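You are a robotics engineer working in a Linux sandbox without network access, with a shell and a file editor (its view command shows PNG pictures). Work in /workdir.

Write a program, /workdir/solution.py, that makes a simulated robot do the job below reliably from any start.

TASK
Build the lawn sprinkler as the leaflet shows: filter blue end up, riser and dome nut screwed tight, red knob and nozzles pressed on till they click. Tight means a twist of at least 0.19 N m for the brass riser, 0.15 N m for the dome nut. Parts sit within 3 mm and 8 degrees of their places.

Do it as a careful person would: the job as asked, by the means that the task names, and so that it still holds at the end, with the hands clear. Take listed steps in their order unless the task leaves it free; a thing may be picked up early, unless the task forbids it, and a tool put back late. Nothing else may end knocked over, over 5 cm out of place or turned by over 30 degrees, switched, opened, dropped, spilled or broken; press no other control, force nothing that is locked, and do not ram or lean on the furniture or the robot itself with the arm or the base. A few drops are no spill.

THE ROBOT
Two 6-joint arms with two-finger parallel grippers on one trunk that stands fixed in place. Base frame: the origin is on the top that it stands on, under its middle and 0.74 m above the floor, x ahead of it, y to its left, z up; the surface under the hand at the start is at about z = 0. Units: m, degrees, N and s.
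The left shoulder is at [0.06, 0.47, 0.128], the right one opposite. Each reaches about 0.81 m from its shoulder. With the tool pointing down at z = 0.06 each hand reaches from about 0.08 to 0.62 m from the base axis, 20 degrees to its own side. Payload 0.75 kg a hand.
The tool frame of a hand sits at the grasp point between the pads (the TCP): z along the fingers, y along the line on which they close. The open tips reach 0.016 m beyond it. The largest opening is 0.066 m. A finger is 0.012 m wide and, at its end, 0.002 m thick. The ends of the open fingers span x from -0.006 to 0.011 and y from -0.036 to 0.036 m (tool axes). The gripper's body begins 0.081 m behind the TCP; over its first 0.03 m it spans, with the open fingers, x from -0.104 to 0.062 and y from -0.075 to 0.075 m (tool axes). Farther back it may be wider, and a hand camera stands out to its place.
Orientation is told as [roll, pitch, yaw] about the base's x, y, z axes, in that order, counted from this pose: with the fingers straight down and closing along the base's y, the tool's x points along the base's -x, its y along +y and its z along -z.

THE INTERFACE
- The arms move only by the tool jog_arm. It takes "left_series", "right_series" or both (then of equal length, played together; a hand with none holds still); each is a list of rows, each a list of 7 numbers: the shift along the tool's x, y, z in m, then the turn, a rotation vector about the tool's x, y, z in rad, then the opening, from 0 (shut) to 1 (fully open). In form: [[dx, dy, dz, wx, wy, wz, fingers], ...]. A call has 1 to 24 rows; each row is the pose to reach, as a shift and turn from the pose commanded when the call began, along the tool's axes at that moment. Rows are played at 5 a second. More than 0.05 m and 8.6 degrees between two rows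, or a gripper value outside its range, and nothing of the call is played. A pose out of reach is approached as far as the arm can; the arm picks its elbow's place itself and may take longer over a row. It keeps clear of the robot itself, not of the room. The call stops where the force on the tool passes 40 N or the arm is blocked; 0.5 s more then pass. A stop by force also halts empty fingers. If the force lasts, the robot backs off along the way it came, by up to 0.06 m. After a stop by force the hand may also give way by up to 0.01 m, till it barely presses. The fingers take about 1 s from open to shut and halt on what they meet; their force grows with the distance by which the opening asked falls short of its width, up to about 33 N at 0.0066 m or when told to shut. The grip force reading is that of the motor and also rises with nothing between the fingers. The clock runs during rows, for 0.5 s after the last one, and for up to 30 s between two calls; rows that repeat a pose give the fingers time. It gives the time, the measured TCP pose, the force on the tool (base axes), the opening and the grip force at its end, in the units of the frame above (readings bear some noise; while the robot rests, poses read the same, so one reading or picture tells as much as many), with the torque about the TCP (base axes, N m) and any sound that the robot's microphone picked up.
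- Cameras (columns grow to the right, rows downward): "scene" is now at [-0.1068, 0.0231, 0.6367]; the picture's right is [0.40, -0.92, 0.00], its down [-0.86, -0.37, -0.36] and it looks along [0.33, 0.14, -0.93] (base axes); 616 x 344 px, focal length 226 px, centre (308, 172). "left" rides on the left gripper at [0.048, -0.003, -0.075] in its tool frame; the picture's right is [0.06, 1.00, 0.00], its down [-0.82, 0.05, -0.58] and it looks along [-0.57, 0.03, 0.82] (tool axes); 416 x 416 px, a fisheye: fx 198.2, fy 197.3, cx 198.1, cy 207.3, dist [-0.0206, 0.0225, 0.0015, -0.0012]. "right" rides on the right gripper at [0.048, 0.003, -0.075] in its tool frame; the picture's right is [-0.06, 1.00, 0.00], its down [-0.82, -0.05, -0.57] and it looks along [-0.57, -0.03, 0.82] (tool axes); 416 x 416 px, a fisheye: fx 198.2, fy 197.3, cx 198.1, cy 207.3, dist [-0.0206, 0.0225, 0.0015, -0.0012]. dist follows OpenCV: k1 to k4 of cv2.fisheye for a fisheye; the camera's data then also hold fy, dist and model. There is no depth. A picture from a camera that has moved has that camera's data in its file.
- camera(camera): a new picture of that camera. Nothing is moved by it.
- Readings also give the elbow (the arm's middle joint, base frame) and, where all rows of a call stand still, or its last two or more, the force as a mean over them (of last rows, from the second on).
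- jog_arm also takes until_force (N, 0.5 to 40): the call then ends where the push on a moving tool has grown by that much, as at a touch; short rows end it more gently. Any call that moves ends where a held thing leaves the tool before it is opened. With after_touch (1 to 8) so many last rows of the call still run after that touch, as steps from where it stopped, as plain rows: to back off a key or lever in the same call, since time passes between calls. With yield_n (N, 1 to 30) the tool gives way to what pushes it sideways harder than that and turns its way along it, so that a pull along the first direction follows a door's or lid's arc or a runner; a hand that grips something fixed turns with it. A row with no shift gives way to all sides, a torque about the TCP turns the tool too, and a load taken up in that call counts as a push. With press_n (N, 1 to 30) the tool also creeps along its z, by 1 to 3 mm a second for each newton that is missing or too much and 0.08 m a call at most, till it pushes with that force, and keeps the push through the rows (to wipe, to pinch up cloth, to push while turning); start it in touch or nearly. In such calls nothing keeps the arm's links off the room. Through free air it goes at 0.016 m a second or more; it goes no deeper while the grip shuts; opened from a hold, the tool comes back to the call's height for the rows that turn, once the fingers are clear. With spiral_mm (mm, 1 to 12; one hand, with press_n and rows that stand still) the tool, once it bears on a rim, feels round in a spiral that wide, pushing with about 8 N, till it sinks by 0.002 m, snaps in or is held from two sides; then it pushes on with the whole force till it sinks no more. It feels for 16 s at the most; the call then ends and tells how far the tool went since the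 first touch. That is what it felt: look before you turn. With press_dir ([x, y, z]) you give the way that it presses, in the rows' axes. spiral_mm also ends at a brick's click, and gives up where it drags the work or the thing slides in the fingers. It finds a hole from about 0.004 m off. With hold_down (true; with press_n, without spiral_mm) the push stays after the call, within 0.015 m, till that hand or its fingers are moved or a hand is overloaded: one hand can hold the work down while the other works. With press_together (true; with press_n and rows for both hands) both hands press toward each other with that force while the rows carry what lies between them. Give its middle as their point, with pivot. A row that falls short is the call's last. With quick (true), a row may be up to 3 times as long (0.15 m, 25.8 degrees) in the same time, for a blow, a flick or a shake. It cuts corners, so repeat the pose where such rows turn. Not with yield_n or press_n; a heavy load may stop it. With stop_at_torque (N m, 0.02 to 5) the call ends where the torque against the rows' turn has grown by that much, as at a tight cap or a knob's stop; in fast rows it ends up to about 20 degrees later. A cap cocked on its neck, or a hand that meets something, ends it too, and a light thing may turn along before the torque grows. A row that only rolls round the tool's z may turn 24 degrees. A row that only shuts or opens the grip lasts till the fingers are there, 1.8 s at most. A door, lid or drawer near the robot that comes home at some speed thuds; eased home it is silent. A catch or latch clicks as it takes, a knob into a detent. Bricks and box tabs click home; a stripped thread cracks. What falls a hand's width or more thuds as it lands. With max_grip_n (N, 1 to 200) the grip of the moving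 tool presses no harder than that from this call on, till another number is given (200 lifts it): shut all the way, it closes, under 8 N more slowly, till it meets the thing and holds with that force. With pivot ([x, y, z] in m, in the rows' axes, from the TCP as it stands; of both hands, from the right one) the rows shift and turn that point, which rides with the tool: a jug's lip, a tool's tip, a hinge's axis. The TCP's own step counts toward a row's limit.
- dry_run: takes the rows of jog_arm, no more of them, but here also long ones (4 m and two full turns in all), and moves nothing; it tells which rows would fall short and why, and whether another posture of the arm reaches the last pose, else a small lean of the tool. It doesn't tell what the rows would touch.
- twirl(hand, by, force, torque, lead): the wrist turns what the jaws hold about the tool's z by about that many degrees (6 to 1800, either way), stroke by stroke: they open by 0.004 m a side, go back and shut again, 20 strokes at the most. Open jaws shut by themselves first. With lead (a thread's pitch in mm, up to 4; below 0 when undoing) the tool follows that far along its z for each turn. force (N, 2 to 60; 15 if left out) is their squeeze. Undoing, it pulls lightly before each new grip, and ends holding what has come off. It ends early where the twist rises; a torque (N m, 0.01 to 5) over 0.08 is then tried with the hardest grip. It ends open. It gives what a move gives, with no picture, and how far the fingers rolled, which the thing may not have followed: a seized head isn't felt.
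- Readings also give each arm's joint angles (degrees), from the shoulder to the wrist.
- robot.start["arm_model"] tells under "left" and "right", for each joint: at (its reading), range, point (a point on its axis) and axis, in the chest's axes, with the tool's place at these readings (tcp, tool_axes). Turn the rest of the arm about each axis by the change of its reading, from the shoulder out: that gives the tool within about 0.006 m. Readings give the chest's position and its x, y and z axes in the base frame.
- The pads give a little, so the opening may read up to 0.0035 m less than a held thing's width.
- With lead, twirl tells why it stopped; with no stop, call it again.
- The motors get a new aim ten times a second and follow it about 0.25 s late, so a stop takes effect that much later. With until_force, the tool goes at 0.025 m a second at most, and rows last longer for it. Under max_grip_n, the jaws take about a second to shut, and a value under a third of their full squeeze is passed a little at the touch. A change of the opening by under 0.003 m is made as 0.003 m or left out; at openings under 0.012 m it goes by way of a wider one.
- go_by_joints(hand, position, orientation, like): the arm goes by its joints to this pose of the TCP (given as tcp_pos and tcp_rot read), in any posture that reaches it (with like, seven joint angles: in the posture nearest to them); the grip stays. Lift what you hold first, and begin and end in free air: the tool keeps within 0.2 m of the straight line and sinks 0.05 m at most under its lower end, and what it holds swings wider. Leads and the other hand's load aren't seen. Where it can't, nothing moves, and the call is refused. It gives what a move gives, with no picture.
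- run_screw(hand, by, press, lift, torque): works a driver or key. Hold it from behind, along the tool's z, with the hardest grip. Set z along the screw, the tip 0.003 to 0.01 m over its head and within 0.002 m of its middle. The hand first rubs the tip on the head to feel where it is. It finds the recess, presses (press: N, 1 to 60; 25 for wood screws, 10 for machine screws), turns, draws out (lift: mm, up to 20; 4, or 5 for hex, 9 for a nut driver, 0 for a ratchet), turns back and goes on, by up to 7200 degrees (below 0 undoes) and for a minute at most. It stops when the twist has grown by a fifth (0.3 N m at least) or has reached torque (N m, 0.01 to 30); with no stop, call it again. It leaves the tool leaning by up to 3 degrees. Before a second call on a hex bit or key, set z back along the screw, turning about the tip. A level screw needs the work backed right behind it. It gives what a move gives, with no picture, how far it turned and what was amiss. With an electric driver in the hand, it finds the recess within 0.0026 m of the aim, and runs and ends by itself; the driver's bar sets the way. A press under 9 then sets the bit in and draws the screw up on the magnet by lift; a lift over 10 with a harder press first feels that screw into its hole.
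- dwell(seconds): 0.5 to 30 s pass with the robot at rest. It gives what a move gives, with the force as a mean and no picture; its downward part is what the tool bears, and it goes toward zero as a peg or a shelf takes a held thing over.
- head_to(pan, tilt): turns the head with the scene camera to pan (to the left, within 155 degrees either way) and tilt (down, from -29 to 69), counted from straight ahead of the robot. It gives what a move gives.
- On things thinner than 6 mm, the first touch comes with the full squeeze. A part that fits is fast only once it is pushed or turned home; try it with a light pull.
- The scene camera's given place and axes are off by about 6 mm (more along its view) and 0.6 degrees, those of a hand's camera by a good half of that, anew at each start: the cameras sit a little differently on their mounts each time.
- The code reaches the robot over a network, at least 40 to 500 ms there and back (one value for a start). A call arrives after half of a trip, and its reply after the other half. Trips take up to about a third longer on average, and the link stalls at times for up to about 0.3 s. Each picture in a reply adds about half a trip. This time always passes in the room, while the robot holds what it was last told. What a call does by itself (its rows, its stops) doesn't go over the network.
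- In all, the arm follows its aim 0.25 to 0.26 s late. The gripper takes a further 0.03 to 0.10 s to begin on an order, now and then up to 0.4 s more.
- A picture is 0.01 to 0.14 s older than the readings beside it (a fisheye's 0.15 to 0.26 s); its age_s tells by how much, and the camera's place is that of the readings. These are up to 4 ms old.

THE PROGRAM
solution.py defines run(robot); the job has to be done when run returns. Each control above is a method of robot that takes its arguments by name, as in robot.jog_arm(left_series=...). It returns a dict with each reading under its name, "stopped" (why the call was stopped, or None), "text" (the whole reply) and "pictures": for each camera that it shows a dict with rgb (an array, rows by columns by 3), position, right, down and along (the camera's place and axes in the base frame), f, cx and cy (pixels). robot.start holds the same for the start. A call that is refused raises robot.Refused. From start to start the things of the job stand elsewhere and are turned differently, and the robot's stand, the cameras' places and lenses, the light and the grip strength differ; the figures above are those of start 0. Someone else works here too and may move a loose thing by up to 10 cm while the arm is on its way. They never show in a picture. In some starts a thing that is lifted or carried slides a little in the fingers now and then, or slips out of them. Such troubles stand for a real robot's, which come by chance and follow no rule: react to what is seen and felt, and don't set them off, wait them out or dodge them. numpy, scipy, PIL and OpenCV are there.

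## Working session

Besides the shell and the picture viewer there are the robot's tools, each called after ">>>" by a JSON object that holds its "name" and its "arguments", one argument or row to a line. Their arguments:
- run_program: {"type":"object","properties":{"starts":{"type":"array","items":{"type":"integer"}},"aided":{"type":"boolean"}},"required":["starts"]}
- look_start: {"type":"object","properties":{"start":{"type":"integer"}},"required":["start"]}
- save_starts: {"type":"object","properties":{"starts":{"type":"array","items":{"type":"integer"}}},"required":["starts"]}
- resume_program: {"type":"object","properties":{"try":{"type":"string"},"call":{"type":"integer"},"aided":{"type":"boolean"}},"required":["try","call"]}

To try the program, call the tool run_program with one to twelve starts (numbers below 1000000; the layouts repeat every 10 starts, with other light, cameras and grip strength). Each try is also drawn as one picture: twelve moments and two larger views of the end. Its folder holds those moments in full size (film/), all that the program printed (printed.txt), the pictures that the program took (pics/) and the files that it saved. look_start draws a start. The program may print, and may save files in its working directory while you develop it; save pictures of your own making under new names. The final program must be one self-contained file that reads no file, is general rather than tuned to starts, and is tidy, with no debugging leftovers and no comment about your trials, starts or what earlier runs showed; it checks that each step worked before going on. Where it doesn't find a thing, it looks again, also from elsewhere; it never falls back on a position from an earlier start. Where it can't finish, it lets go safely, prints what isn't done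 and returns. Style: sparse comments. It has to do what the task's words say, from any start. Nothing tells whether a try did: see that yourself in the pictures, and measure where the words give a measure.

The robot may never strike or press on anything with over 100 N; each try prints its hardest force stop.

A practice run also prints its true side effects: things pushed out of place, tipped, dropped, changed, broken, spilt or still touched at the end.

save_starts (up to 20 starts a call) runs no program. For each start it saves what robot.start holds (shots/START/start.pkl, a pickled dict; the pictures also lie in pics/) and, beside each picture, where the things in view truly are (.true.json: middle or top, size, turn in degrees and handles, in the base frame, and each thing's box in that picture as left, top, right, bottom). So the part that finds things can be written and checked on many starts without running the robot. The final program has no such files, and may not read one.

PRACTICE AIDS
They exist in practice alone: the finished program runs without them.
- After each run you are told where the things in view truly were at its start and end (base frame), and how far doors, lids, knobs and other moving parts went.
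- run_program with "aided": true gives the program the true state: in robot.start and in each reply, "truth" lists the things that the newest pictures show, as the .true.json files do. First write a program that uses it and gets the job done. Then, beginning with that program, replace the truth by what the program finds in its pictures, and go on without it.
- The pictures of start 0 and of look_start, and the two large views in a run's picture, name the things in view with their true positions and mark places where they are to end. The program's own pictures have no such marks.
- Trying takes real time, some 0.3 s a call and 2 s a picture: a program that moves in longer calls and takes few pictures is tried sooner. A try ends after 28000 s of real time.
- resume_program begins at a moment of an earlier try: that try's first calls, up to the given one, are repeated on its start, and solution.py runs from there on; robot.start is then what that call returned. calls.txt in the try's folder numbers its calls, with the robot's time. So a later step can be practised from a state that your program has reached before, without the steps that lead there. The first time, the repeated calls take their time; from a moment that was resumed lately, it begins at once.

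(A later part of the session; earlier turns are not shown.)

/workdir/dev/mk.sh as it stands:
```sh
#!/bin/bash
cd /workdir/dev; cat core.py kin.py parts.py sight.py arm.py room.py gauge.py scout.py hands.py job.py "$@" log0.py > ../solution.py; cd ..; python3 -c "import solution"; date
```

```bash
cd /workdir/dev; cat room.py hands.py job.py
```

```text
# ---------------------------------------------------------------- keeping clear

# Balls (x, y, z, radius) that fill a finger, the hand, the upper arm and the forearm.
FINGER = np.array([(-0.5, 1.5, 12.5, 3), (5.5, 1.5, 12.5, 3), (-2.5, 4, 4, 4), (7, 4, 4, 4), (-6, 8, -8, 6),
                   (8, 8, -8, 6), (-10, 13, -25, 11), (11, 13, -25, 11), (-15, 17, -48, 17), (15, 17, -48, 17),
                   (-12, 14, -70, 16), (12, 14, -70, 16)]) * MM
HAND = np.array([(x, y, -95, 20) for x in (-14, 14) for y in (-58, -29, 0, 29, 58)]
                + [(48, 0, -81, 18), (-50, 0, -112, 25), (-82, 0, -108, 30), (0, 0, -128, 39), (0, 0, -165, 36),
                   (0, 0, -200, 39)]) * MM
UPPER = np.array([(0, 0, 80, 30), (0, 0, 130, 24), (0, 0, 170, 24), (0, 0, 210, 24), (5, 0, 250, 28),
                  (20, 0, 295, 38), (60, 0, 300, 38)]) * MM
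FORE = np.array([(0, 0, z, r + 3) for z, r in ((45, 32), (90, 22), (130, 22), (170, 26), (210, 30), (255, 32))]) * MM
# Upright cylinders (x, y, radius, top): the mast's foot and the arms' bases.
BASES = np.array([(0, 0, 0.055, 0.05)] + [(x, y, r, top) for y in (-0.47, 0.47) for x, r, top in (
    (0.06, 0.113, 0.085), (0.06, 0.06, 0.17), (-0.06, 0.09, 0.055))])


class Thing:
    def __init__(self, kind, pose):
        self.kind, self.pose, self.seat = kind, pose, None

    @property
    def middle(self):
        return apply(self.pose, self.kind.middle)

    @property
    def upright(self):
        return bool(self.pose[2, 2] > 0.9)

    def posts(self):
        """Upright cylinders that cover it."""
        bulk, c = self.kind.bulk, abs(self.pose[2, 2])
        p, s = apply(self.pose, bulk[:, :3]), np.sqrt(max(0.0, 1 - c * c))
        return np.column_stack([p[:, :2], np.hypot(bulk[:, 3], bulk[:, 4] * s), p[:, 2] + bulk[:, 4] * c + bulk[:, 3] * s])


def body(arm, Q, gap, loaded=True):
    """Centres of the arm's balls for each posture, and their radii; the upper arm's come last."""
    jaw = FINGER + [0, gap / 2, 0, 0]
    hand = [jaw, jaw * [1, -1, 1, 1], HAND]
    if loaded and arm.load:
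        bulk = arm.load.kind.bulk
        hand.append(np.column_stack([apply(arm.grasp, bulk[:, :3]), np.hypot(bulk[:, 3], bulk[:, 4])]))
    points, R = arm.chain.links(np.atleast_2d(Q))
    groups = [(np.vstack(hand) + [0, 0, TOOL, 0], 5), (FORE, 2), (UPPER, 1)]
    return (np.concatenate([points[j][:, None] + b[:, :3] @ np.swapaxes(R[j], 1, 2) for b, j in groups], 1),
            np.concatenate([b[:, 3] for b, _ in groups]))


def corner(a, b):
    return np.hypot(np.maximum(a, 0), np.maximum(b, 0)) + np.minimum(np.maximum(a, b), 0)


def from_posts(P, posts):
    across = np.hypot(P[..., :1] - posts[:, 0], P[..., 1:2] - posts[:, 1]) - posts[:, 2]
    return corner(across, P[..., 2:] - posts[:, 3]).min(-1)


def from_balls(P, centres, radii):
    return (np.linalg.norm(P[..., None, :] - centres, axis=-1) - radii).min(-1)


class Room:
    def __init__(self, arms):
        self.arms, self.things, self.leaflet = arms, [], None
        self.random = np.random.default_rng(0)

    def distance(self, P, without=()):
        """From points to the nearest thing on the table, the leaflet or the robot's stand."""
        d = np.minimum.reduce([from_posts(P, BASES), np.hypot(P[..., 0] + 0.28 * P[..., 2], P[..., 1]) - 0.03,
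                               self.from_leaflet(P), np.maximum(0.76 - np.abs(P[..., 1]), P[..., 2] - 0.25)])
        for thing in self.things:
            if thing not in without and all(thing is not arm.load for arm in self.arms):
                posts = thing.posts()
                low, high = (posts[:, :2] - posts[:, 2:3]).min(0), (posts[:, :2] + posts[:, 2:3]).max(0)
                near = np.all((P > np.r_[low - 0.09, -1]) & (P < np.r_[high, posts[:, 3].max()] + 0.09), -1)
                d[near] = np.minimum(d[near], from_posts(P[near], posts))
        return d

    def from_leaflet(self, P):
        if self.leaflet is None:
            return np.ones(P.shape[:-1])
        p = apply(inv(self.leaflet), P)
        faces = [(p[..., ::2] - a) @ unit([b[1] - a[1], a[0] - b[0]]) for a, b in zip(EASEL, EASEL[1:])]
        return corner(np.maximum.reduce(faces + [p[..., 2] - EASEL[1, 1]]), np.abs(p[..., 1]) - EASEL_HALF) - 0.006

    def clearance(self, arm, Q, gap=None, handling=None):
        """The least room that is left around the arm in each posture.

        With `handling`, that thing is no obstacle, nor is the other arm, which will make way."""
        P, r = body(arm, Q, max(arm.opening * JAW, arm.gap) if gap is None else gap, not handling)
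        n = len(UPPER)
        d = np.hstack([np.minimum(self.distance(P[:, :-n], [handling]), P[:, :-n, 2] + 0.003), self.from_leaflet(P[:, -n:])])
        if not handling:
            other = self.arms[arm is self.arms[0]]
            centres, radii = body(other, other.q, JAW)
            d = np.minimum(d, from_balls(P, centres[0], radii + 0.02))
        hand = slice(0, -n - len(FORE))
        d[:, hand] = np.minimum(d[:, hand], from_balls(P[:, hand], P[:, None, -n:], r[-n:] + 0.005))
        return (d - r).min(1)

    def route(self, arm, goal, margin=0.025):
        """A clear path to a posture, as low and as short as may be."""
        start = arm.q
        ends = self.clearance(arm, [start, goal])

        def raised(q, t):
            return q + t * np.r_[0, min(q[1], -15) - q[1], 65 - q[2], 0, 0, 0]

        def tried(corners, margin):
            path = np.vstack([np.linspace(a, b, int(np.abs(b - a).max() / 2.5) + 2)
                              for a, b in zip(corners, corners[1:])])
            tips = arm.chain.fk(path)[:, :3, 3]
            needed = np.minimum.reduce([np.full(len(path), margin)] + [
                room - 0.003 + 0.15 * np.linalg.norm(tips - tip, axis=1) for room, tip in zip(ends, tips[[0, -1]])])
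            for part in (slice(2, None, 5), slice(None)):
                if len(path[part]) and (self.clearance(arm, path[part]) < needed[part]).any():
                    return None
            return path

        plans = [[start, goal]] + [[start, raised(start, t), raised(goal, t), goal] for t in (0.08, 0.16, 0.3, 0.5, 0.75, 1)]
        for k in range(400):
            noise = self.random.normal(size=(2, 6)) * [1, 1, 1, 2, 2, 3] * (2 + k / 15)
            plans.append([start] + [np.clip(raised(q, self.random.uniform()) + e, *LIMITS.T)
                                    for q, e in zip((start, goal), noise)] + [goal])
        for corners in plans:
            path = tried(corners, margin)
            if path is not None:
                return path
        raise Trouble(f'no clear way for the {arm.hand} arm')

    def go(self, arm, goal, margin=0.025):
        arm.follow(self.route(arm, goal, margin))

    def viewpoints(self, arm, point, span, lean, floor, offset=-0.15):
        """Clear postures in which the hand's camera sees a point, with the hand at least `floor` up."""
        n, rng = 3000, self.random
        R = (Rot.from_rotvec(heading(rng.uniform(0, 360, n)).T * rng.uniform(0, lean, (n, 1))).as_matrix()
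             @ about('z', rng.uniform(0, 360, n)) @ DOWN)
        ahead = unit(rng.normal([offset, 0, 1], [0.06, 0.08, 0], (n, 3))) * rng.uniform(*span, (n, 1))
        Q = arm.chain.ik(frame(point - (R @ (arm.mount[:3, 3] + ahead)[..., None])[..., 0], R))
        Q = Q[(leeway(Q) > 4) & (np.abs(Q[:, 3]) < 80)][:250]
        if not len(Q):
            return Q
        return Q[(self.clearance(arm, Q, JAW) > 0.4 * floor) & (body(arm, Q, JAW)[0][..., 2].min(1) > floor)]

    def hand_over(self, arm):
        """Gets the other arm out of this one's way."""
        self.park(self.arms[arm is self.arms[0]])

    def park(self, arm):
        """Lifts an arm out of the other's way and out of the scene camera's view."""
        postures = np.array([[waist, -25, 75, 0, 100, 0] for waist in (-25, -45, 0)], float)
        goal = postures[np.argmax(np.minimum(self.clearance(arm, postures), 0.05))]
        if np.abs(arm.q - goal).max() > 8:
            self.go(arm, goal)


# ---------------------------------------------------------------- picking up and setting down

BACK, LIFT, SPARE = frame(-0.045 * Z), 0.035 * Z, 0.015
HEADINGS = np.arange(0, 360, 30.0)
STOPOVER = 2.5  # what setting a thing down on the way costs, in the units of `strain`
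Grip = namedtuple('Grip', 'cost arm hold pitch azimuth')


def strain(arm, *poses):
    """How awkward it is for an arm to go through tool poses; infinite where it can't."""
    Q = arm.chain.ik(np.stack(poses))
    free, lean = leeway(Q).min(0), np.degrees(np.arccos(np.clip(-poses[0][..., 2, 2], -1, 1)))
    cost = 5 / (np.maximum(free, 0) + 2) + (lean / 45) ** 2 + (Q[0, ..., 3] / 100) ** 2
    return np.where((free > 2.5) & (lean < 68) & (np.abs(Q - Q[0]).max((0, -1)) < 35), cost, np.inf)


def visit(T):
    return T, T @ BACK, shifted(T, LIFT)


def carrying(arm, pose, axes):
    """The tool pose, turned nearly like `axes`, that puts the held thing's axis and lower end where `pose` has them."""
    R = align(axes @ arm.grasp[:3, 2], pose[:3, 2]) @ axes
    return frame(pose[:3, 3] - R @ arm.grasp[:3, 3], R)


class Handler:
    def __init__(self, link, room, scout):
        self.link, self.room, self.scout, self.doubt = link, room, scout, 0.0
        known = [t.middle[:2] for t in room.things] + [arm.chain.shoulder[:2] for arm in room.arms]
        self.table = ConvexHull(known).equations

    def price(self, arm, thing, hold, poses):
        """Strain and crowding for each of many ways, given as the tool poses that they go through."""
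        cost = strain(arm, *poses)
        ok = np.isfinite(cost)
        if ok.any():
            room = np.min([self.room.clearance(arm, arm.chain.ik(T[ok]), hold.width + SPARE, thing)
                           for T in poses[:2]], 0)
            cost[ok] += np.where(room > 0.003, 0.004 / np.clip(room, 0.003, 0.015), np.inf)
        return cost + self.doubt * self.room.random.uniform(size=cost.shape)

    def grips(self, thing, pose, hold, route=visit, weight=1):
        """The best grip on a thing at `pose` for each arm and pitch."""
        pitch, azimuth = np.meshgrid(hold.pitches, hold.azimuths, indexing='ij')
        found = {}
        for arm in self.room.arms:
            costs = self.price(arm, thing, hold, route(pose @ hold.tool(pitch, azimuth)))
            for p, row in zip(hold.pitches, costs):
                if np.isfinite(row.min()):
                    found[arm, p] = Grip(weight * row.min(), arm, hold, p, hold.azimuths[row.argmin()])
        return found

    def free_spots(self, thing):
        line = np.arange(-0.6, 0.7, 0.035)
        spots = np.stack(np.meshgrid(line, line, [0.0]), -1).reshape(-1, 3)
        spots = spots[(spots[:, :2] @ self.table[:, :2].T + self.table[:, 2]).max(1) < -0.02]
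        bulk = thing.kind.bulk
        reach = max((np.hypot(bulk[:, 0], bulk[:, 1]) + bulk[:, 3]).max(), 0 if thing.upright else 1.2 * thing.kind.middle[2])
        return spots[self.room.distance(spots + 0.003 * Z, [thing]) > reach + 0.022]

    def stopovers(self, thing, fittings):
        """Poses on the table; for each arm and pitch, the whole cost of getting the thing fitted by way of each."""
        kind = thing.kind
        places = frame(self.free_spots(thing)[:, None], about('z', HEADINGS))
        rests = [np.eye(4)] + [pose for pose, _ in kind.rests if abs(pose[2, 2]) < 0.5 and not thing.upright]
        poses = np.stack([places @ rest for rest in rests])

        def taking(costs):
            return np.concatenate([np.repeat(costs[:1].min(-1, keepdims=True), len(HEADINGS), -1), costs[1:]])

        onward = np.full(poses.shape[:3], np.inf)
        for grip in sorted(fittings.values(), key=lambda grip: grip.cost)[:5]:
            T = places @ kind.final.tool(grip.pitch, kind.final.azimuths[0])
            onward[:1] = np.minimum(onward[:1], taking(self.price(grip.arm, thing, kind.final, visit(T[None]))) + grip.cost)
        costs = {(hold, arm, pitch): self.price(arm, thing, hold, visit(poses @ hold.level(pitch)))
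                 for hold in kind.holds for arm in self.room.arms for pitch in hold.pitches}
        for _ in range(2):
            for cost in costs.values():
                onward = np.minimum(onward, taking(cost) + (cost + onward).min(initial=np.inf) + STOPOVER)
        return poses.reshape(-1, 4, 4), {key: (cost + onward + STOPOVER).ravel() for key, cost in costs.items()}

    def choose(self, thing, fittings):
        """The next grip on a thing; with a pose and tool axes if it is to be set down first."""
        picks = self.grips(thing, thing.pose, thing.kind.final) if thing.upright else {}
        ways = [(picks[k].cost + fittings[k].cost, picks[k], None, None) for k in picks.keys() & fittings.keys()]
        if min([way[0] for way in ways] + [np.inf]) > min(grip.cost for grip in fittings.values()) + STOPOVER + 1.5:
            poses, costs = self.stopovers(thing, fittings)
            for grip in [grip for hold in thing.kind.holds for grip in self.grips(thing, thing.pose, hold).values()]:
                cost = grip.cost + costs[grip.hold, grip.arm, grip.pitch] + np.linalg.norm(poses[:, :3, 3] - thing.middle, axis=1)
                if np.isfinite(cost).any():
                    pose = poses[cost.argmin()]
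                    ways.append((cost.min(), grip, pose, (pose @ grip.hold.level(grip.pitch))[:3, :3]))
        if not ways:
            raise Trouble(f'no grip on the {thing.kind.name} was found')
        return min(ways, key=lambda way: way[0])[1:]

    def fetch(self, thing, fittings):
        """Gets a thing into a hand in one of the grips in which it can be fitted, and returns that grip."""
        for _ in range(5):
            grip, pose, axes = self.choose(thing, fittings)
            self.pick(thing, grip)
            if pose is None:
                return fittings[grip.arm, grip.pitch]
            self.set_down(grip, pose, axes)
        raise Trouble(f'the {thing.kind.name} was not brought within reach')

    def take(self, thing, grip):
        """Shuts a hand on a thing."""
        arm, hold, tool = grip.arm, grip.hold, grip.hold.tool(grip.pitch, grip.azimuth)
        print('take', thing.kind.name, arm.hand, grip.pitch, round(grip.cost, 1), end='; ')
        self.room.hand_over(arm)
        arm.opening = (hold.width + SPARE) / JAW
        self.room.go(arm, arm.chain.ik(thing.pose @ tool @ BACK))
        planned = thing.pose @ tool
        if not self.scout.refresh(thing, arm.look()):
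            raise Trouble(f'the {thing.kind.name} is not where it was')
        T = thing.pose @ tool
        if np.linalg.norm(difference(T, planned) / np.repeat([0.006, 0.15], 3)) > 1:
            if self.price(arm, thing, hold, visit(T[None]))[0] == np.inf:
                raise Trouble(f'the {thing.kind.name} has moved')
            arm.glide(T @ BACK)
        arm.glide(T @ frame(-0.018 * Z))
        self.link.robot.note(tag='pregrasp', kind=thing.kind.name, pose=thing.pose)
        if not self.scout.refresh(thing, arm.look()):
            arm.glide(T @ BACK)
            raise Trouble(f'the {thing.kind.name} is not where it was')
        T = thing.pose @ tool
        arm.glide(T @ frame(-0.005 * Z))
        if arm.close_in(T, hold.pinch, T[:3, 2]) > 2.5 * MM:
            arm.glide(T @ BACK)
            raise Trouble(f'the fingers met something beside the {thing.kind.name}')
        arm.grasp = shifted(inv(tool), (apply(inv(arm.pose) @ T, hold.pinch) - hold.pinch) * [1, 0, 1])
        arm.grip(0, max_grip_n=thing.kind.squeeze)
        arm.load, arm.hold = thing, hold
        self.check_grip(arm)

    def check_grip(self, arm):
        if not -7 * MM < arm.gap - arm.hold.width < 3 * MM:
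            raise Trouble(f'the {arm.load.kind.name} is not in the fingers')

    def pick(self, thing, grip):
        self.take(thing, grip)
        grip.arm.glide(shifted(grip.arm.pose, LIFT), 0.008)
        self.check_grip(grip.arm)

    def measure_load(self, arm, view):
        """Finds how the held thing sits in the fingers."""
        self.check_grip(arm)
        thing, tool = arm.load, arm.pose
        view, pivot = self.scout.singling_out(thing, view), arm.hold.height * Z
        found = fit([view], thing.kind.solids, tool @ arm.grasp, (4, 0.4, 4, 0.7, 10, 3), tool[:3, :3], pivot, (9, 6, 3, 2, 2))
        near = fit([view], thing.kind.solids, tool @ arm.grasp, (1, 0.4, 0.8, 0.7, 1.5, 3), tool[:3, :3], pivot, (4, 3, 2, 2))
        self.link.robot.note(tag='inhand', kind=thing.kind.name, was=arm.grasp, wide=inv(tool) @ found.pose, near=inv(tool) @ near.pose,
                             quality=(found.quality, near.quality), count=found.count, tool=tool)
        slip = difference(found.pose @ frame(pivot), near.pose @ frame(pivot)) / np.repeat([0.002, 0.08], 3)
        if np.linalg.norm(slip) < 1 or near.quality > found.quality:
            found = near
        if found.quality < 0.4:
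            raise Trouble(f'the {thing.kind.name} is not seen in the fingers')
        arm.grasp = inv(tool) @ found.pose

    def let_go(self, arm):
        arm.load.pose = arm.pose @ arm.grasp
        arm.load = None
        arm.grip(arm.hold.width + SPARE - 0.003)

    def set_down(self, grip, pose, axes):
        arm, thing = grip.arm, grip.arm.load
        print('set', (pose[:2, 3] * 100).round(), 'up' * bool(pose[2, 2] > 0.9), end='; ')
        self.room.go(arm, arm.chain.ik(shifted(carrying(arm, pose, axes), LIFT)))
        self.measure_load(arm, arm.look())
        T = carrying(arm, pose, axes)
        arm.glide(shifted(T, 0.007 * Z))
        arm.close_in(shifted(T, -2 * MM * Z), arm.hold.pinch, patience=1.5 * MM)
        self.let_go(arm)
        thing.pose = frame(pose[:3, 3] + (thing.pose[:3, 3] - pose[:3, 3]) * [1, 1, 0],
                           align(thing.pose[:3, 2], pose[:3, 2]) @ thing.pose[:3, :3] if thing.upright else pose[:3, :3])
        arm.glide(arm.pose @ BACK, 0.008)


# ---------------------------------------------------------------- the job

# `seat` is the part's place and `top` the height of what it goes on, both in the frame of its base.
# What lies within `span` of that top shows where it is.
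Step = namedtuple('Step', 'kind base seat top span finish')
STEPS = [Step(KNOB, FOOT, STEM + 35 * Z, 44, 12, 'press'),
         Step(FILTER, FOOT, 20 * Z, 45.5, 14, 'lay'),
         Step(RISER, FOOT, 34 * Z, 56, 18, 'screw'),
         Step(BUSH, RISER, 60.5 * Z, 113, 25, 'lay'),
         Step(ROTOR, RISER, 68.5 * Z, 113, 25, 'lay'),
         Step(BUSH, ROTOR, 28 * Z, 44.5, 30, 'lay'),
         Step(NUT, RISER, 104.5 * Z, 113, 12, 'screw')] + [
    Step(NOZZLE, ROTOR, barb + 23.8 * Z, 31.6, 16, 'press') for barb in BARBS]
FOOT_RIM = np.array([85 * heading(a) for a in range(0, 360, 15)] + [(x, y, 0) for x in (100, 127) for y in (-12, 12)]) * MM


class Job:
    def __init__(self, link, room, scout):
        self.link, self.room, self.scout = link, room, scout
        self.hands, self.foot = Handler(link, room, scout), room.things[0]

    def base(self, step):
        return next(t for t in self.room.things if t.kind is step.base)

    def seat(self, step):
        return frame(apply(self.base(step).pose, step.seat * MM))

    def approach(self, step, T):
        """Tool poses: at the seat, over it, and a little aside, where the camera sees past the held part."""
        over = shifted(T, (step.top - step.seat[2] + 12) * MM * Z)
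        return T, over, shifted(over, 0.002 * Z - unit(T[..., :3, 0] * [1, 1, 0]) * (step.kind.final.width / 2 + 0.011))

    def move_foot(self, pose):
        change = pose @ inv(self.foot.pose)
        for thing in self.room.things:
            if thing is self.foot or thing.seat is not None:
                thing.pose = change @ thing.pose

    def better_place(self):
        """A place close by where the screwed parts are easier to reach, if the foot needs one."""
        shifts = np.array([r * heading(a) for r in (0, 0.015, 0.03, 0.042) for a in range(0, 360, 20) if r or not a])
        rim = self.foot.pose[:3, 3] + shifts[:, None] + apply(frame(R=self.foot.pose[:3, :3]), FOOT_RIM)
        cost = np.where(self.room.distance(rim, [self.foot]).min(1) > 0.008, 12 * np.linalg.norm(shifts, axis=1), np.inf)
        cost[0] = -0.3
        for step, height in ((STEPS[2], 34), (STEPS[6], 138.5)):
            hold = step.kind.final
            T = frame(self.foot.pose[:3, 3] + shifts[:, None] + height * MM * Z) @ hold.tool(0.0, HEADINGS)
            cost += np.min([self.hands.price(arm, self.foot, hold, self.approach(step, T)).min(1)
                            for arm in self.room.arms], 0)
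        return shifted(self.foot.pose, shifts[cost.argmin()]) if cost.argmin() else None

    def sight_seat(self, step, view):
        """Where the seat is in a picture taken from just over it."""
        found = fit([self.scout.singling_out(self.foot, view)], FOOT.solids, self.foot.pose, (6, 6, 0.7, 0.3, 0.3, 10), reaches=(10, 6, 3, 2, 2))
        self.link.robot.note(tag='foot', quality=found.quality, count=found.count, pose=found.pose, was=self.foot.pose)
        if found.quality < 0.55:
            raise Trouble('the foot is not where it was')
        self.move_foot(place_of([*found.pose[:2, 3], bearing(found.pose[:3, 0])]))
        base = self.base(step)
        view = self.scout.singling_out(base, view)
        mouth = np.r_[step.seat[:2], step.top] * MM
        found = fit([view], base.kind.solids, base.pose, (2, 2, 0.5, 0.3, 0.3, 0.01), pivot=mouth, span=step.span * MM)
        self.link.robot.note(tag='mark', quality=found.quality, count=found.count, pose=found.pose, was=base.pose, kind=step.kind.name)
        if found.quality < 0.5:
            raise Trouble(f'the place for the {step.kind.name} is not seen')
        return frame(apply(found.pose, mouth) - (step.top - step.seat[2]) * MM * Z)

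    def present(self, step, thing):
        """Holds a part just over its seat. Returns the arm and the tool pose that seats the part."""
        fittings = self.hands.grips(thing, self.seat(step), step.kind.final, partial(self.approach, step), 4)
        if not fittings:
            raise Trouble(f'no hand can fit the {step.kind.name}')
        grip = self.hands.fetch(thing, fittings)
        arm, axes = grip.arm, grip_axes(grip.azimuth, grip.pitch)
        self.room.go(arm, arm.chain.ik(self.approach(step, carrying(arm, self.seat(step), axes))[2]), 0.015)
        view = arm.look()
        self.hands.measure_load(arm, view)
        thing.pose = arm.pose @ arm.grasp
        T = carrying(arm, self.sight_seat(step, view), axes)
        arm.glide(self.approach(step, T)[1], 0.008)
        return arm, T

    def press(self, arm, T, step):
        clicks, tip = self.link.clicks, arm.grasp[:3, 3]
        for force in (6, 12, 18, 24, 30):
            arm.drive([arm.q], -force * Z, 3)
            print(force, ((apply(arm.pose, tip) - apply(T, tip)) / MM).round(1), self.link.reading[arm.hand + '_wrist_force'], end=' ')
            if self.link.clicks > clicks:
                print('click')
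                break
        arm.drive([arm.q])
```

```bash
cd /workdir/dev; cat scout.py log0.py resume.py notes.py plan.py e10.py e11.py
```

```text
# ---------------------------------------------------------------- knowing where things are

TABLE_MIDDLE = np.array([0.25, 0, 0])


class Lost(Exception):
    """A thing that the job needs is nowhere to be seen."""


class Scout:
    def __init__(self, link, room):
        self.link, self.room, self.leaflet_score = link, room, 0.25

    def panorama(self, pans=(80, -80, 0)):
        views = []
        for pan in pans:
            self.link.call('head_to', pan=pan, tilt=66)
            views.append(self.link.picture('scene'))
        return views

    def overview(self, arm):
        """Pictures of the table from high up."""
        views = []
        for waist, wrist, roll in ((-20, 95, 0), (25, 80, 0), (70, 80, 0), (70, 100, 100)):
            self.room.go(arm, np.array([waist, -5, 75, 0, wrist, roll], float))
            views.append(arm.look())
        return views

    def peer(self, point, before=None):
        """A close, slanting picture of a point, from another side than the picture `before`."""
        for lean, far in ((0.7, 0.21), (1.2, 0.33)):
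            for arm in sorted(self.room.arms, key=lambda a: np.linalg.norm(a.chain.shoulder - point)):
                self.room.hand_over(arm)
                Q = self.room.viewpoints(arm, point, (0.17, far), lean, 0.07)
                if len(Q):
                    eyes = (arm.chain.fk(Q) @ arm.mount)[:, :3, 3]
                    sight, slant = point + np.linspace(0.3, 1, 8)[:, None, None] * (eyes - point), unit(eyes - point)
                    merit = (20 * np.minimum(self.room.distance(sight).min(0), 0.02)
                             - 2 * np.abs(slant[:, 2] - 0.85) - np.abs(Q - arm.q).max(1) / 600)
                    if before:
                        merit += np.minimum(np.linalg.norm(slant - unit(before.pose[:3, 3] - point), axis=1), 0.7)
                    arm.opening = 1.0
                    self.room.go(arm, Q[merit.argmax()])
                    return arm.look()
        raise Trouble('no view of the place')

    def singling_out(self, thing, view):
        """The picture with the other things marked: they may hide this one or look like it."""
        view = copy(view)
        view.free, view.clutter = view.free.copy(), list(view.clutter)
        for other in self.room.things:
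            if other is not thing:
                view.clutter.append((other.kind.solids, inv(view.pose) @ other.pose))
                if other.kind is FOOT or other.kind.colours[0] == thing.kind.colours[0]:
                    view.hide(other.kind.solids, other.pose)
        return view

    def spot(self, thing, views, centre, radius):
        """The pose in which close pictures show a thing near a point, or None."""
        kind, views, best, chosen = thing.kind, [self.singling_out(thing, view) for view in views], 0, None
        for score, pose in scan(views, kind, centre, radius, count=2)[:4]:
            found = fit(views, kind.solids, pose, (5, 5, 0.5, 0.01, 0.01, 15), pivot=kind.middle)
            self.link.robot.note(tag='spot', kind=kind.name, score=score, quality=found.quality, count=found.count, pose=found.pose)
            if score > kind.faint and found.quality > 0.5 and found.count > 12 and score * found.quality > best:
                best, chosen = score * found.quality, found.pose
        return chosen

    def refresh(self, thing, view):
        """Measures a thing that should be where it was. Tells whether it is."""
        kind, view = thing.kind, self.singling_out(thing, view)
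        for reaches in ((4, 3, 2, 2), (12, 8, 5, 3, 2, 2)):
            found = fit([view], kind.solids, thing.pose, (6, 6, 0.5, 0.01, 0.01, 12), pivot=kind.middle, reaches=reaches)
            shown = showing(view, kind.solids, found.pose, kind.colours[0])
            self.link.robot.note(tag='refresh', kind=kind.name, shown=shown, quality=found.quality, count=found.count, pose=found.pose, was=thing.pose)
            if found.quality > 0.7 - 0.025 * len(reaches) and shown > 0.5:
                thing.pose = found.pose
                return True
        return False

    def leads(self, thing, views):
        views = [self.singling_out(thing, view) for view in views]
        found = [f for view in views for f in scan([view], thing.kind, TABLE_MIDDLE, 0.68, self.reachable)]
        return [apply(pose, thing.kind.middle) for _, pose in sorted(found, key=lambda f: -f[0])]

    def reachable(self, points):
        reach = np.min([np.linalg.norm((points - arm.chain.shoulder)[:, :2], axis=1) for arm in self.room.arms], 0)
        return (reach > 0.11) & (reach < 0.74) & (points[:, 0] > -0.2)

    def search(self, thing, leads, tries):
        """Looks closely at one lead after another."""
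        seen = []
        for point in leads:
            if len(seen) < tries and all(np.linalg.norm(point - p) > 0.06 for p in seen):
                seen.append(point)
                with suppress(Trouble):
                    view = self.peer(point)
                    pose = self.spot(thing, [view], point, 0.04)
                    pose = self.spot(thing, [view], point, 0.14) if pose is None else pose
                    if pose is not None:
                        point = apply(pose, thing.kind.middle)
                        second = self.peer(point, view)
                        pose = self.spot(thing, [view, second], point, 0.04)
                        if pose is not None:
                            thing.pose = pose
                            return True
        return False

    def locate(self, thing, near=None):
        """Finds a thing: where it was last, then wherever wider pictures suggest, then all over the table."""
        if near is not None and self.search(thing, [near], 1):
            return
        for arm in self.room.arms:
            self.room.park(arm)
        views = self.panorama()
        if self.search(thing, self.leads(thing, views), 3):
            return
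        for arm in self.room.arms:
            views = self.overview(arm)
            self.room.park(arm)
            if self.search(thing, self.leads(thing, views), 3):
                return
        grid = np.array([(x, y, 0.01) for x in np.arange(0, 0.7, 0.16) for y in np.arange(-0.48, 0.5, 0.16)])
        grid = grid[self.reachable(grid)]
        if not self.search(thing, sorted(grid, key=lambda p: np.linalg.norm(p - (TABLE_MIDDLE if near is None else near))), 30):
            raise Lost(f'the {thing.kind.name} was not found')

    def note_leaflet(self, views, foot):
        for view in views:
            view = copy(view)
            view.free = view.free.copy()
            view.hide(FOOT.solids, foot.pose)
            score, pose = find_leaflet(view)
            if score > self.leaflet_score:
                self.leaflet_score, self.room.leaflet = score, pose

    def survey(self):
        """Finds the foot and the leaflet, calibrates both arms and finds all the parts."""
        room = self.room
        for arm in room.arms:
            arm.sync()
        views = [View(self.link.robot.start['pictures']['scene'])] + self.panorama((60, -60))
        foot = Thing(FOOT, self.rough_foot(views))
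        room.things.append(foot)
        self.note_leaflet(views, foot)
        for arm in room.arms:
            room.go(arm, np.array([arm.q[0], -10, 68, 0, 105, arm.q[5]]))
            room.park(arm)
        views = self.panorama()
        foot.pose = self.rough_foot(views)
        self.note_leaflet(views, foot)
        feet = []
        for arm in room.arms:
            self.note_leaflet(self.overview(arm), foot)
            room.park(arm)
        for arm in room.arms:
            gauge = Gauge(arm, foot)
            feet.append(gauge.run(room))
            print(arm.hand, gauge.x[:6], round(gauge.misfit, 2), foot.pose[:2, 3] / MM, round(bearing(foot.pose[:3, 0]), 1))
            room.park(arm)
        foot.pose = reconcile(room.arms, feet)
        self.leaflet_score = min(self.leaflet_score, 0.3)
        for arm in room.arms:
            views += self.overview(arm)
            room.park(arm)
        self.note_leaflet(views[-8:], foot)
        for kind in (ROTOR, RISER, KNOB, NUT, NOZZLE, NOZZLE, NOZZLE, FILTER, BOARD):
            thing = Thing(kind, None)
            if not self.search(thing, self.leads(thing, views), 4):
                self.locate(thing)
            room.things.append(thing)
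        room.things += [Thing(BUSH, room.things[-1].pose @ frame(post * MM)) for post in POSTS]

    def rough_foot(self, views):
        found = [f for view in views for f in scan([view], FOOT, TABLE_MIDDLE, 0.5, count=2)]
        if not found:
            raise Lost('the foot was not found')
        return max(found, key=lambda f: f[0])[1]
import pickle, time
class Log:
    def __init__(s, robot):
        s._r = robot; s.start = robot.start; s.Refused = robot.Refused; s.log = [('start', {}, robot.start)]; s.calls = 0
    def __getattr__(s, n):
        f = getattr(s._r, n)
        def g(**kw):
            s.calls += 1
            r = f(**kw); s.log.append((n, kw, r)); return r
        return g
    def note(s, **kw): s.log.append(('note', kw, {}))
    def save(s): pickle.dump(s.log, open('log.pkl', 'wb'))
def snapshot(robot, room, name, **more):
    robot.note(tag='state', name=name, call=robot.calls, leaflet=room.leaflet, more=more,
               arms=[dict(shoulder=a.chain.shoulder, offset=a.offset, mount=a.mount, aim=a.aim, slack=a.slack, opening=a.opening) for a in room.arms],
               things=[dict(vars(t), kind=t.kind.name) for t in room.things])
def run(robot):
    np.set_printoptions(precision=2, suppress=True, linewidth=180)
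    robot = Log(robot)
    try: main(robot)
    finally: robot.save()
def unplain(v):
    if isinstance(v, tuple): return np.array(v[1])
    if isinstance(v, dict): return {k: unplain(x) for k, x in v.items()}
    if isinstance(v, list): return [unplain(x) for x in v]
    return v
def restore(robot):
    st = unplain(STATE); link = Link(robot); arms = []
    robot.calls = st['call']
    kinds = {k.name: k for k in (FOOT, KNOB, FILTER, RISER, BUSH, ROTOR, NUT, NOZZLE, BOARD)}
    for hand, d in zip(('left', 'right'), st['arms']):
        link.reading = dict(robot.start, pictures={hand: dict(rgb=np.full((8, 8, 3), 99), position=[0, 0, 0], right=X, down=Y, along=Z, f=1, cx=1, cy=1)})
        a = Arm(link, hand); a.chain = Chain(d['shoulder'], a.stated.sense)
        for k in ('offset', 'mount', 'aim', 'slack', 'opening'): setattr(a, k, d[k])
        arms.append(a)
    room = Room(arms); room.leaflet = st['leaflet']
    for d in st['things']:
        t = Thing(kinds[d['kind']], d['pose']); vars(t).update({k: v for k, v in d.items() if k != 'kind'}); room.things.append(t)
    return link, room, Scout(link, room), st['more']
def truth(robot, name):
    T = next(r['truth'] for n, kw, r in robot.log[::-1] if r.get('truth'))
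    return [(t['centre'], t['yaw'], t['tilt']) for t in (T if isinstance(T, list) else T['things']) if name in t['name']]
"""usage: resume.py run start name  -> writes /workdir/dev/state.py and prints the call number"""
from tools import *
import sys, base64, zlib
L = load(int(sys.argv[1]), sys.argv[2]); st = dict(state(L, sys.argv[3] if len(sys.argv) > 3 else None))
def plain(v):
    if isinstance(v, np.ndarray): return ('np', v.tolist())
    if isinstance(v, np.generic): return v.item()
    if isinstance(v, dict): return {k: plain(x) for k, x in v.items()}
    if isinstance(v, (list, tuple)): return [plain(x) for x in v]
    return v
open('/workdir/dev/state.py', 'w').write('STATE = ' + repr(plain(st)) + '\n')
print('resume', glob.glob(f'/workdir/runs/{int(sys.argv[1]):03d}_start{sys.argv[2]}')[0], 'call', st['call'], st['name'])
from tools import *
import sys
L = load(int(sys.argv[1]), sys.argv[2]); tags = sys.argv[3].split(','); lo, hi = (map(int, sys.argv[4:6]) if len(sys.argv) > 4 else (0, 99999))
def d(A, B, pivot=np.zeros(3)):
    x = difference(A @ frame(pivot), B @ frame(pivot)); return ' '.join(f'{v:.1f}' for v in np.r_[x[:3] / MM, np.degrees(x[3:])])
creep = []
for i, (n, kw, r) in enumerate(L):
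    if not lo <= i <= hi: continue
    if n == 'note' and kw['tag'] == 'creep':
        creep.append(','.join(f'{v:.1f}' for v in kw['miss'] / MM)); continue
    if n != 'note' and 'events' in tags and (r.get('stopped') or 'sound' in r.get('text', '')): print(i, n, r['stopped'], [l for l in r['text'].split('\n') if 'sound' in l])
    if n != 'note': continue
    if creep and 'creep' in tags: print(i, 'creep', ' | '.join(creep))
    creep = []
    t = kw['tag']
    if t not in tags: continue
    if t in ('refresh', 'foot', 'mark'): print(i, t, kw.get('kind', ''), f"q{kw['quality']:.2f} s{kw.get('shown', 0):.2f} n{kw['count']}", d(kw['pose'], kw['was']))
    elif t == 'inhand': p = KINDS[kw['kind']].final.height * Z; print(i, t, kw['kind'], np.round(kw['quality'], 2), kw['count'], 'wide', d(kw['wide'], kw['was'], p), 'near', d(kw['near'], kw['was'], p))
    elif t == 'spot': print(i, t, kw['kind'], f"{kw['score']:.2f} q{kw['quality']:.2f}", kw['pose'][:3, 3] / MM, kw['pose'][:3, 2])
    else: print(i, {k: v for k, v in kw.items() if k not in ('things', 'arms', 'leaflet')})
from tools import *
import sys, time
LAY = pickle.load(open('layouts.pkl', 'rb'))
LEAF = {0: (-0.17, -0.07, 4), 7: (-0.16, -0.07, 4), 8: (-0.24, -0.09, 10)}
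def world(k, jitter=0, seed=0):
    rng = np.random.default_rng(seed); link = FakeLink([(0, 0, {})]); arms = []
    class A(Arm):
        q = None; gap = JAW
        def __init__(s, hand):
            s.hand, s.chain, s.stated, s.link, s.load, s.opening = hand, CH[hand], CH[hand], link, None, 1.0
            s.q = np.array([-25, -25, 75, 0, 100, 0.]); s.mount = frame([0.048, 0, -0.075], np.array([[0, 1, 0], [-0.82, 0, -0.57], [-0.57, 0, 0.82]]).T)
        def follow(s, path, pace=0): s.q = path[-1]
    room = Room([A('left'), A('right')]); T = []
    for t in LAY[k]:
        c, yaw, n = np.array(t['centre']), t['yaw'], t['name']; c0 = c * [1, 1, 0] + np.r_[rng.normal(size=2) * jitter, 0] * ('b' not in n.split()[-1][:1])
        if 'foot' in n: T.insert(0, Thing(FOOT, frame(c * [1, 1, 0] - 0.021 * heading(yaw), turn(Z, yaw))))
        elif 'leaflet' in n: room.leaflet = frame(c * [1, 1, 0], turn(Z, yaw - 90))
        elif 'riser' in n: T.append(Thing(RISER, frame(c0, turn(Z, yaw + 180)) @ lying(12.9, 56.5, 6)))
        elif 'nozzle' in n: T.append(Thing(NOZZLE, frame(c0, turn(Z, yaw + 180)) @ lying(8, 10.5)))
        elif 'filter' in n: T.append(Thing(FILTER, frame(c0, turn(Z, yaw + 180)) @ (lying(6.4, 18) if t['tilt'] else np.eye(4))))
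        elif 'bush' in n: T.append(Thing(BUSH, frame(c0 + 0.014 * Z)))
        else: T.append(Thing({'knob': KNOB, 'rotor': ROTOR, 'nut': NUT, 'board': BOARD}[n.split()[-1]], frame(c0, turn(Z, yaw + 180))))
    if k in LEAF: room.leaflet = place_of(LEAF[k])
    room.things = T
    return link, room
def simulate(k, jitter=0, seed=0):
    link, room = world(k, jitter, seed); job = Job(link, room, None); H = job.hands; out = []; t0 = time.time()
    def go(arm, T):
        try: room.hand_over(arm); room.go(arm, arm.chain.ik(T))
        except Trouble: out.append('NOWAY'); arm.q = arm.chain.ik(T)
    if hasattr(job, 'better_place'):
        p = job.better_place()
        if p is not None: out.append(f'drag{((p - job.foot.pose)[:2, 3] * 100).round()}'); job.move_foot(p)
    for n, step in enumerate(STEPS):
        thing = next(t for t in room.things if t.kind is step.kind and t.seat is None); out.append(thing.kind.name.split()[-1][:3])
        fit_ = H.grips(thing, job.seat(step), step.kind.final, partial(job.approach, step), 4)
        if not fit_: out.append('NOFIT')
        else:
            for _ in range(4):
                try: g, pose, axes = H.choose(thing, fit_)
                except Trouble: out.append('NOGRIP'); break
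                a = g.arm; T = thing.pose @ g.hold.tool(g.pitch, g.azimuth); a.gap = g.hold.width + SPARE; a.opening = 0
                go(a, T @ BACK); a.load, a.grasp, a.q = thing, inv(T) @ thing.pose, a.chain.ik(shifted(T, LIFT))
                out.append(f'{a.hand[0].upper()}{g.pitch:.0f}')
                if pose is None:
                    f = fit_[a, g.pitch]; T = carrying(a, job.seat(step), grip_axes(f.azimuth, f.pitch)); go(a, job.approach(step, T)[2]); out.append(f'={f.cost / 4:.1f}'); a.load = None; a.q = a.chain.ik(job.approach(step, T)[1]); break
                T = carrying(a, pose, axes); go(a, shifted(T, LIFT)); thing.pose = T @ a.grasp; a.load = None; a.q = a.chain.ik(T @ BACK)
                out.append(f'>{pose[0, 3] * 100:.0f},{pose[1, 3] * 100:.0f}' + ('' if thing.upright else 'ly'))
            else: out.append('LOOP')
        thing.pose, thing.seat = job.seat(step), n; out.append('|')
    print(k, f'{time.time() - t0:.0f}s', ' '.join(out), flush=True)
if __name__ == '__main__':
    for k in map(int, sys.argv[1:]): simulate(k)
def main(robot):
    link = Link(robot)
    room = Room([Arm(link, h) for h in ('left', 'right')])
    scout = Scout(link, room)
    scout.survey()
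    snapshot(robot, room, 'surveyed')
    print(room.leaflet is not None and room.leaflet[:2, 3], scout.leaflet_score, [(t.kind.name[:3], *(t.middle[:2] / MM).round().astype(int).tolist(), t.upright) for t in room.things])
def main(robot):
    link, room, scout, more = restore(robot)
    job = Job(link, room, scout)
    for k, step in enumerate(STEPS[:2]):
        thing = next(t for t in room.things if t.kind is step.kind and t.seat is None)
        arm, T = job.present(step, thing)
        tip = arm.grasp[:3, 3]
        left = arm.close_in(T, tip)
        print('left', round(left / MM, 1), ((apply(arm.pose, tip) - apply(T, tip)) / MM).round(1))
        arm.look()
        if step.finish == 'press': job.press(arm, T, step)
        arm.look()
        job.hands.let_go(arm); thing.seat = k
        arm.glide(arm.pose @ BACK, 0.008)
        arm.look()
        print(truth(robot, 'foot'), truth(robot, step.kind.name.split()[-1]))
        snapshot(robot, room, f'step{k}')
```

```bash
cd /workdir/dev; export PYTHONPATH=$PYTHONPATH:.; cat tools.py | head -110; python3 resume.py 18 11; ./mk.sh state.py e11.py
```

```text
import numpy as np, cv2, pickle, glob, json
from scipy.spatial.transform import Rotation as Rot
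from scipy.optimize import least_squares
def load(run, s='*'):
    return pickle.load(open(glob.glob(f'/workdir/runs/{run:03d}_start{s}/log.pkl')[0], 'rb'))
def grid(ims, n, path='/tmp/a.png'):
    ims = list(ims)
    h = max(i.shape[0] for i in ims); w = max(i.shape[1] for i in ims)
    ims = [cv2.copyMakeBorder(i, 0, h - i.shape[0], 0, w - i.shape[1], cv2.BORDER_CONSTANT) for i in ims]
    while len(ims) % n: ims.append(ims[0] * 0)
    g = np.vstack([np.hstack(ims[i:i + n]) for i in range(0, len(ims), n)])
    cv2.imwrite(path, g[:, :, ::-1])
def up(im, k): return cv2.resize(np.ascontiguousarray(im), None, fx=k, fy=k, interpolation=cv2.INTER_CUBIC)
from core import *
def draw(view, items, k=4, box=None, idx=None, reach=None, flip=True, all_edges=False):
    im = up(view.rgb.astype(np.uint8), k)
    for i in (range(len(items)) if idx is None else idx):
        if not any(s.traced for s in items[i][0]): continue
        P, px, nrm, col = outline(view, items, i)
        for q in px: cv2.circle(im, tuple(np.round(((q + 0.5) * k - 0.5) * 16).astype(int)), 14, (255, 0, 255), -1, cv2.LINE_AA, 4)
        if reach and len(px):
            off, w = find_edges(view, px, nrm, col, reach)
            for q, ww in zip(px + off[:, None] * nrm, w):
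                if ww > 0.15: cv2.circle(im, tuple(np.round(((q + 0.5) * k - 0.5) * 16).astype(int)), 10, (0, 255, 255), -1, cv2.LINE_AA, 4)
    if box: im = im[box[1] * k:box[3] * k, box[0] * k:box[2] * k]
    return im[::-1, ::-1] if flip else im
def devfit(views, make, x0, reaches=(12, 8, 5, 3, 2, 2), prior=None, scale=None, verbose=False):
    """make(x) -> for each view a list of items. Geometry may depend on x: residual = distance of edge points to new outline."""
    from scipy.spatial import cKDTree
    x = np.array(x0, float)
    for reach in reaches:
        obs = []
        for v, items in zip(views, make(x)):
            for i in range(len(items)):
                if not any(s.traced for s in items[i][0]): continue
                P, px, nrm, col = outline(v, items, i)
                if len(px) == 0: continue
                off, w = find_edges(v, px, nrm, col, reach)
                ok = w > 0.15
                obs.append((views.index(v), i, px[ok], nrm[ok], off[ok], w[ok], P[ok], items[i]))
        def raw(v, item):
            solids, T = item; P = []; D = []
            for s in solids:
                if s.traced:
                    A = T @ s.T; p, d = s.contour(inv(A)[:3, 3], 2.0 * np.linalg.norm(apply(A, s.centre)) / v.f[0]); P.append(apply(A, p)); D.append(d @ A[:3, :3].T)
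            return np.vstack(P), np.vstack(D)
        def res(y):
            M = make(y); out = []
            for vi, i, px, nrm, off, w, P0, _ in obs:
                P, D = raw(views[vi], M[vi][i])
                j = cKDTree(P).query(P0)[1]
                Q = P[j] + D[j] * ((P0 - P[j]) * D[j]).sum(1, keepdims=True)
                out.append(((views[vi].project(Q) - px) * nrm).sum(1) - off)
            return np.concatenate(out)
        r0 = res(x); W = np.concatenate([o[5] for o in obs])
        J = np.column_stack([np.clip((res(x + np.eye(len(x))[k] * 0.02) - r0) / 0.02, -8, 8) for k in range(len(x))])
        dx = np.zeros(len(x)); pw = np.full(len(x), 1e-3) if prior is None else 1 / np.array(prior, float) ** 2
        for it in range(8):
            r = r0 + J @ dx; c = max(0.35, reach / (2 + 2 * it))
            w = W / (1 + (r / c) ** 2)
            H = J.T @ (J * w[:, None]) / 0.5 + np.diag(pw)
            dx = -np.linalg.solve(H, J.T @ (w * r0) / 0.5 + pw * (x - x0))
        x = x + dx
        if verbose: print(reach, len(r), np.median(np.abs(r)).round(3))
    return x, np.sqrt(np.diag(np.linalg.inv(H))), np.median(np.abs(r))
def mt(x): return frame(np.array(x[:3]) * MM, Rot.from_rotvec(np.radians(x[3:6])).as_matrix())
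np.set_printoptions(precision=2, suppress=True, linewidth=180)
for _f in ('kin','parts','sight','arm','room','gauge','scout','hands','job'): exec(open(f'/workdir/dev/{_f}.py').read())
CH = {'left': Chain([0.06, 0.47, 0.128], -1), 'right': Chain([0.06, -0.47, 0.128], 1)}
PAL = np.array([[0,0,0],[0,255,0],[255,255,0],[255,0,0],[255,130,0],[0,80,255],[255,255,255],[150,60,160],[30,30,70],[0,0,0]], float)
def classes(v): return (v.colour @ PAL).clip(0, 255).astype(np.uint8)
def start(s): return pickle.load(open(f'/workdir/shots/{s}/start.pkl', 'rb'))
def plot(series, w=420, h=300, title=''):
    im = np.full((h, w, 3), 255, np.uint8); allv = np.concatenate([np.asarray(s) for s in series]); lo, hi = allv.min() - 1e-3, allv.max() + 1e-3
    for s, c in zip(series, [(200, 0, 0), (0, 0, 220), (0, 150, 0), (150, 0, 150), (0, 0, 0), (200, 150, 0)]):
        P = np.column_stack([10 + np.arange(len(s)) * (w - 20) / (len(s) - 1), h - 10 - (np.asarray(s) - lo) / (hi - lo) * (h - 35)]).astype(np.int32)
        cv2.polylines(im, [P], False, c, 1, cv2.LINE_AA)
        for p in P: cv2.circle(im, tuple(map(int, p)), 2, c, -1)
    cv2.putText(im, f'{title} range {hi - lo:.2f}', (5, 15), 0, 0.5, (0, 0, 0)); return im
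KINDS = {k.name: k for k in (FOOT, KNOB, FILTER, RISER, BUSH, ROTOR, NUT, NOZZLE, BOARD)}
class FakeLink:
    def __init__(s, L): s.reading = L[0][2]; s.robot = s; s.L = L
    def note(s, **k): pass
def state(L, name=None):
    return [kw for n, kw, r in L if n == 'note' and kw.get('tag') == 'state' and name in (None, kw['name'])][-1]
def arms_of(L, st=None):
    st = st or state(L); link = FakeLink(L); out = {}
    for hand, d in zip(('left', 'right'), st['arms']):
        a = Arm.__new__(Arm); side = 1 if hand == 'left' else -1
        a.link, a.hand, a.stated = link, hand, CH[hand]; a.chain = Chain(d['shoulder'], -side); a.offset, a.mount, a.load, a.opening = d['offset'], d['mount'], None, 1.0
        out[hand] = a
    return out
def view_at(L, arms, i):
    """The hand view of log entry i (a camera call)."""
    a = arms[L[i][1]['camera']]
    a.link.reading = next(r for n, kw, r in L[i::-1] if n not in ('note', 'camera'))
    a.link.picture = lambda c: View(L[i][2]['pictures'][c])
    v = a.look(); v.tool = a.pose; v.gap = a.gap
    return v
def crop(view, point, half, k, items=None, reach=None):
    c = view.project(apply(inv(view.pose), point)).round().astype(int)
    c = np.clip(c, half, 416 - half)
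    return draw(view, items or [], k, (c[0] - half, c[1] - half, c[0] + half, c[1] + half), idx=[0] if items else [], reach=reach)
resume /workdir/runs/018_start11 call 131 surveyed
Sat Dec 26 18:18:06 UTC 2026
```

```bash
cd /workdir/dev; cat sight.py | sed -n 1,160p | grep -n "def \|^class " ; sed -n '/^def fit/,/^def showing/p' sight.py; sed -n '/^def showing/,/^$/p' sight.py
```

```text
5:def spread_out(points, spots):
13:def tint(views, points, colour, past_dark=True):
28:def likeness(views, marks, spots):
37:def climb(score, spot, steps, rounds=4):
45:def place_of(spot):
49:def scan(views, kind, centre, radius, allowed=None, count=4):
76:def find_leaflet(view):
80:    def rings(grow, add):
108:def fit(views, solids, pose, spread, axes=np.eye(3), pivot=(0, 0, 0), reaches=(6, 3, 2, 2), span=1.0):
146:def showing(view, solids, pose, colour):
def fit(views, solids, pose, spread, axes=np.eye(3), pivot=(0, 0, 0), reaches=(6, 3, 2, 2), span=1.0):
    """Moves a model till its outline lies on the pictures' edges.

    `spread` tells how far it may be off along and about `axes`, in mm and degrees.
    Only what lies within `span` of the pivot counts."""
    centre = apply(pose, pivot)
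    prior = 1 / np.maximum(np.r_[np.array(spread[:3]) * MM, np.radians(spread[3:])], 1e-6) ** 2
    x, now = np.zeros(6), pose
    for reach in reaches:
        J, offset, match = [], [], []
        for view in views:
            P, px, normal, colour = outline(view, [(solids, inv(view.pose) @ now)] + view.clutter, 0)
            near = np.linalg.norm(apply(view.pose, P) - apply(now, pivot), axis=1) < span
            P, px, normal, colour = P[near], px[near], normal[near], colour[:, near]
            if len(P):
                o, m = find_edges(view, px, normal, colour, reach)
                g = np.stack([((view.project(P + 1e-5 * e) - px) * normal).sum(1) / 1e-5
                              for e in axes.T @ view.pose[:3, :3]], 1)
                lever = (apply(view.pose, P) - apply(now, pivot)) @ axes
                J.append(np.hstack([g, np.cross(lever, g)]))
                offset.append(o)
                match.append(m)
        if sum(map(len, J)) < 6:
            return Fit(pose, 0.0, 0, np.zeros((6, 6)))
        J, offset, match = np.vstack(J), np.concatenate(offset), np.concatenate(match)
        trust = ramp(match, 0.08, 0.4) * min(1, 40 * len(views) / len(J)) / 0.35 ** 2
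        step = np.zeros(6)
        for k in range(8):
            weight = trust / (1 + ((J @ step - offset) / max(0.45, reach / (1.5 + k))) ** 2)
            H = J.T @ (J * weight[:, None])
            step = np.linalg.solve(H + np.diag(prior), J.T @ (weight * offset) - prior * x)
        x = x + step
        R = Rot.from_rotvec(axes @ x[3:]).as_matrix()
        now = frame(centre + axes @ x[:3] + R @ (pose[:3, 3] - centre), R @ pose[:3, :3])
    good = (match > 0.1) / (1 + ((J @ step - offset) / 1.0) ** 4)
    return Fit(now, float(good.mean()), len(J), H)


def showing(view, solids, pose, colour):
def showing(view, solids, pose, colour):
    """How well the picture has a colour where a model's visible faces have it."""
    T = inv(view.pose) @ pose
    corners = view.project(np.vstack([apply(T @ s.T, s.contour(inv(T @ s.T)[:3, 3], 0.02)[0]) for s in solids]))
    low, high = np.clip(corners.min(0), 0, view.size - 1), np.clip(corners.max(0), 0, view.size - 1)
    px = np.stack(np.meshgrid(*[np.arange(a, b, max(0.5, (b - a) / 120)) for a, b in zip(low, high)]), -1).reshape(-1, 2)
    px = px[view.inside(px)]
    _, colours, owner = cast([(solids, T)] + view.clutter, view.rays(px))
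    px = px[(owner == 0) & (colours == colour)]
    return float(view.sample(view.colour[..., colour], px).mean()) if len(px) > 4 else 0.0
```

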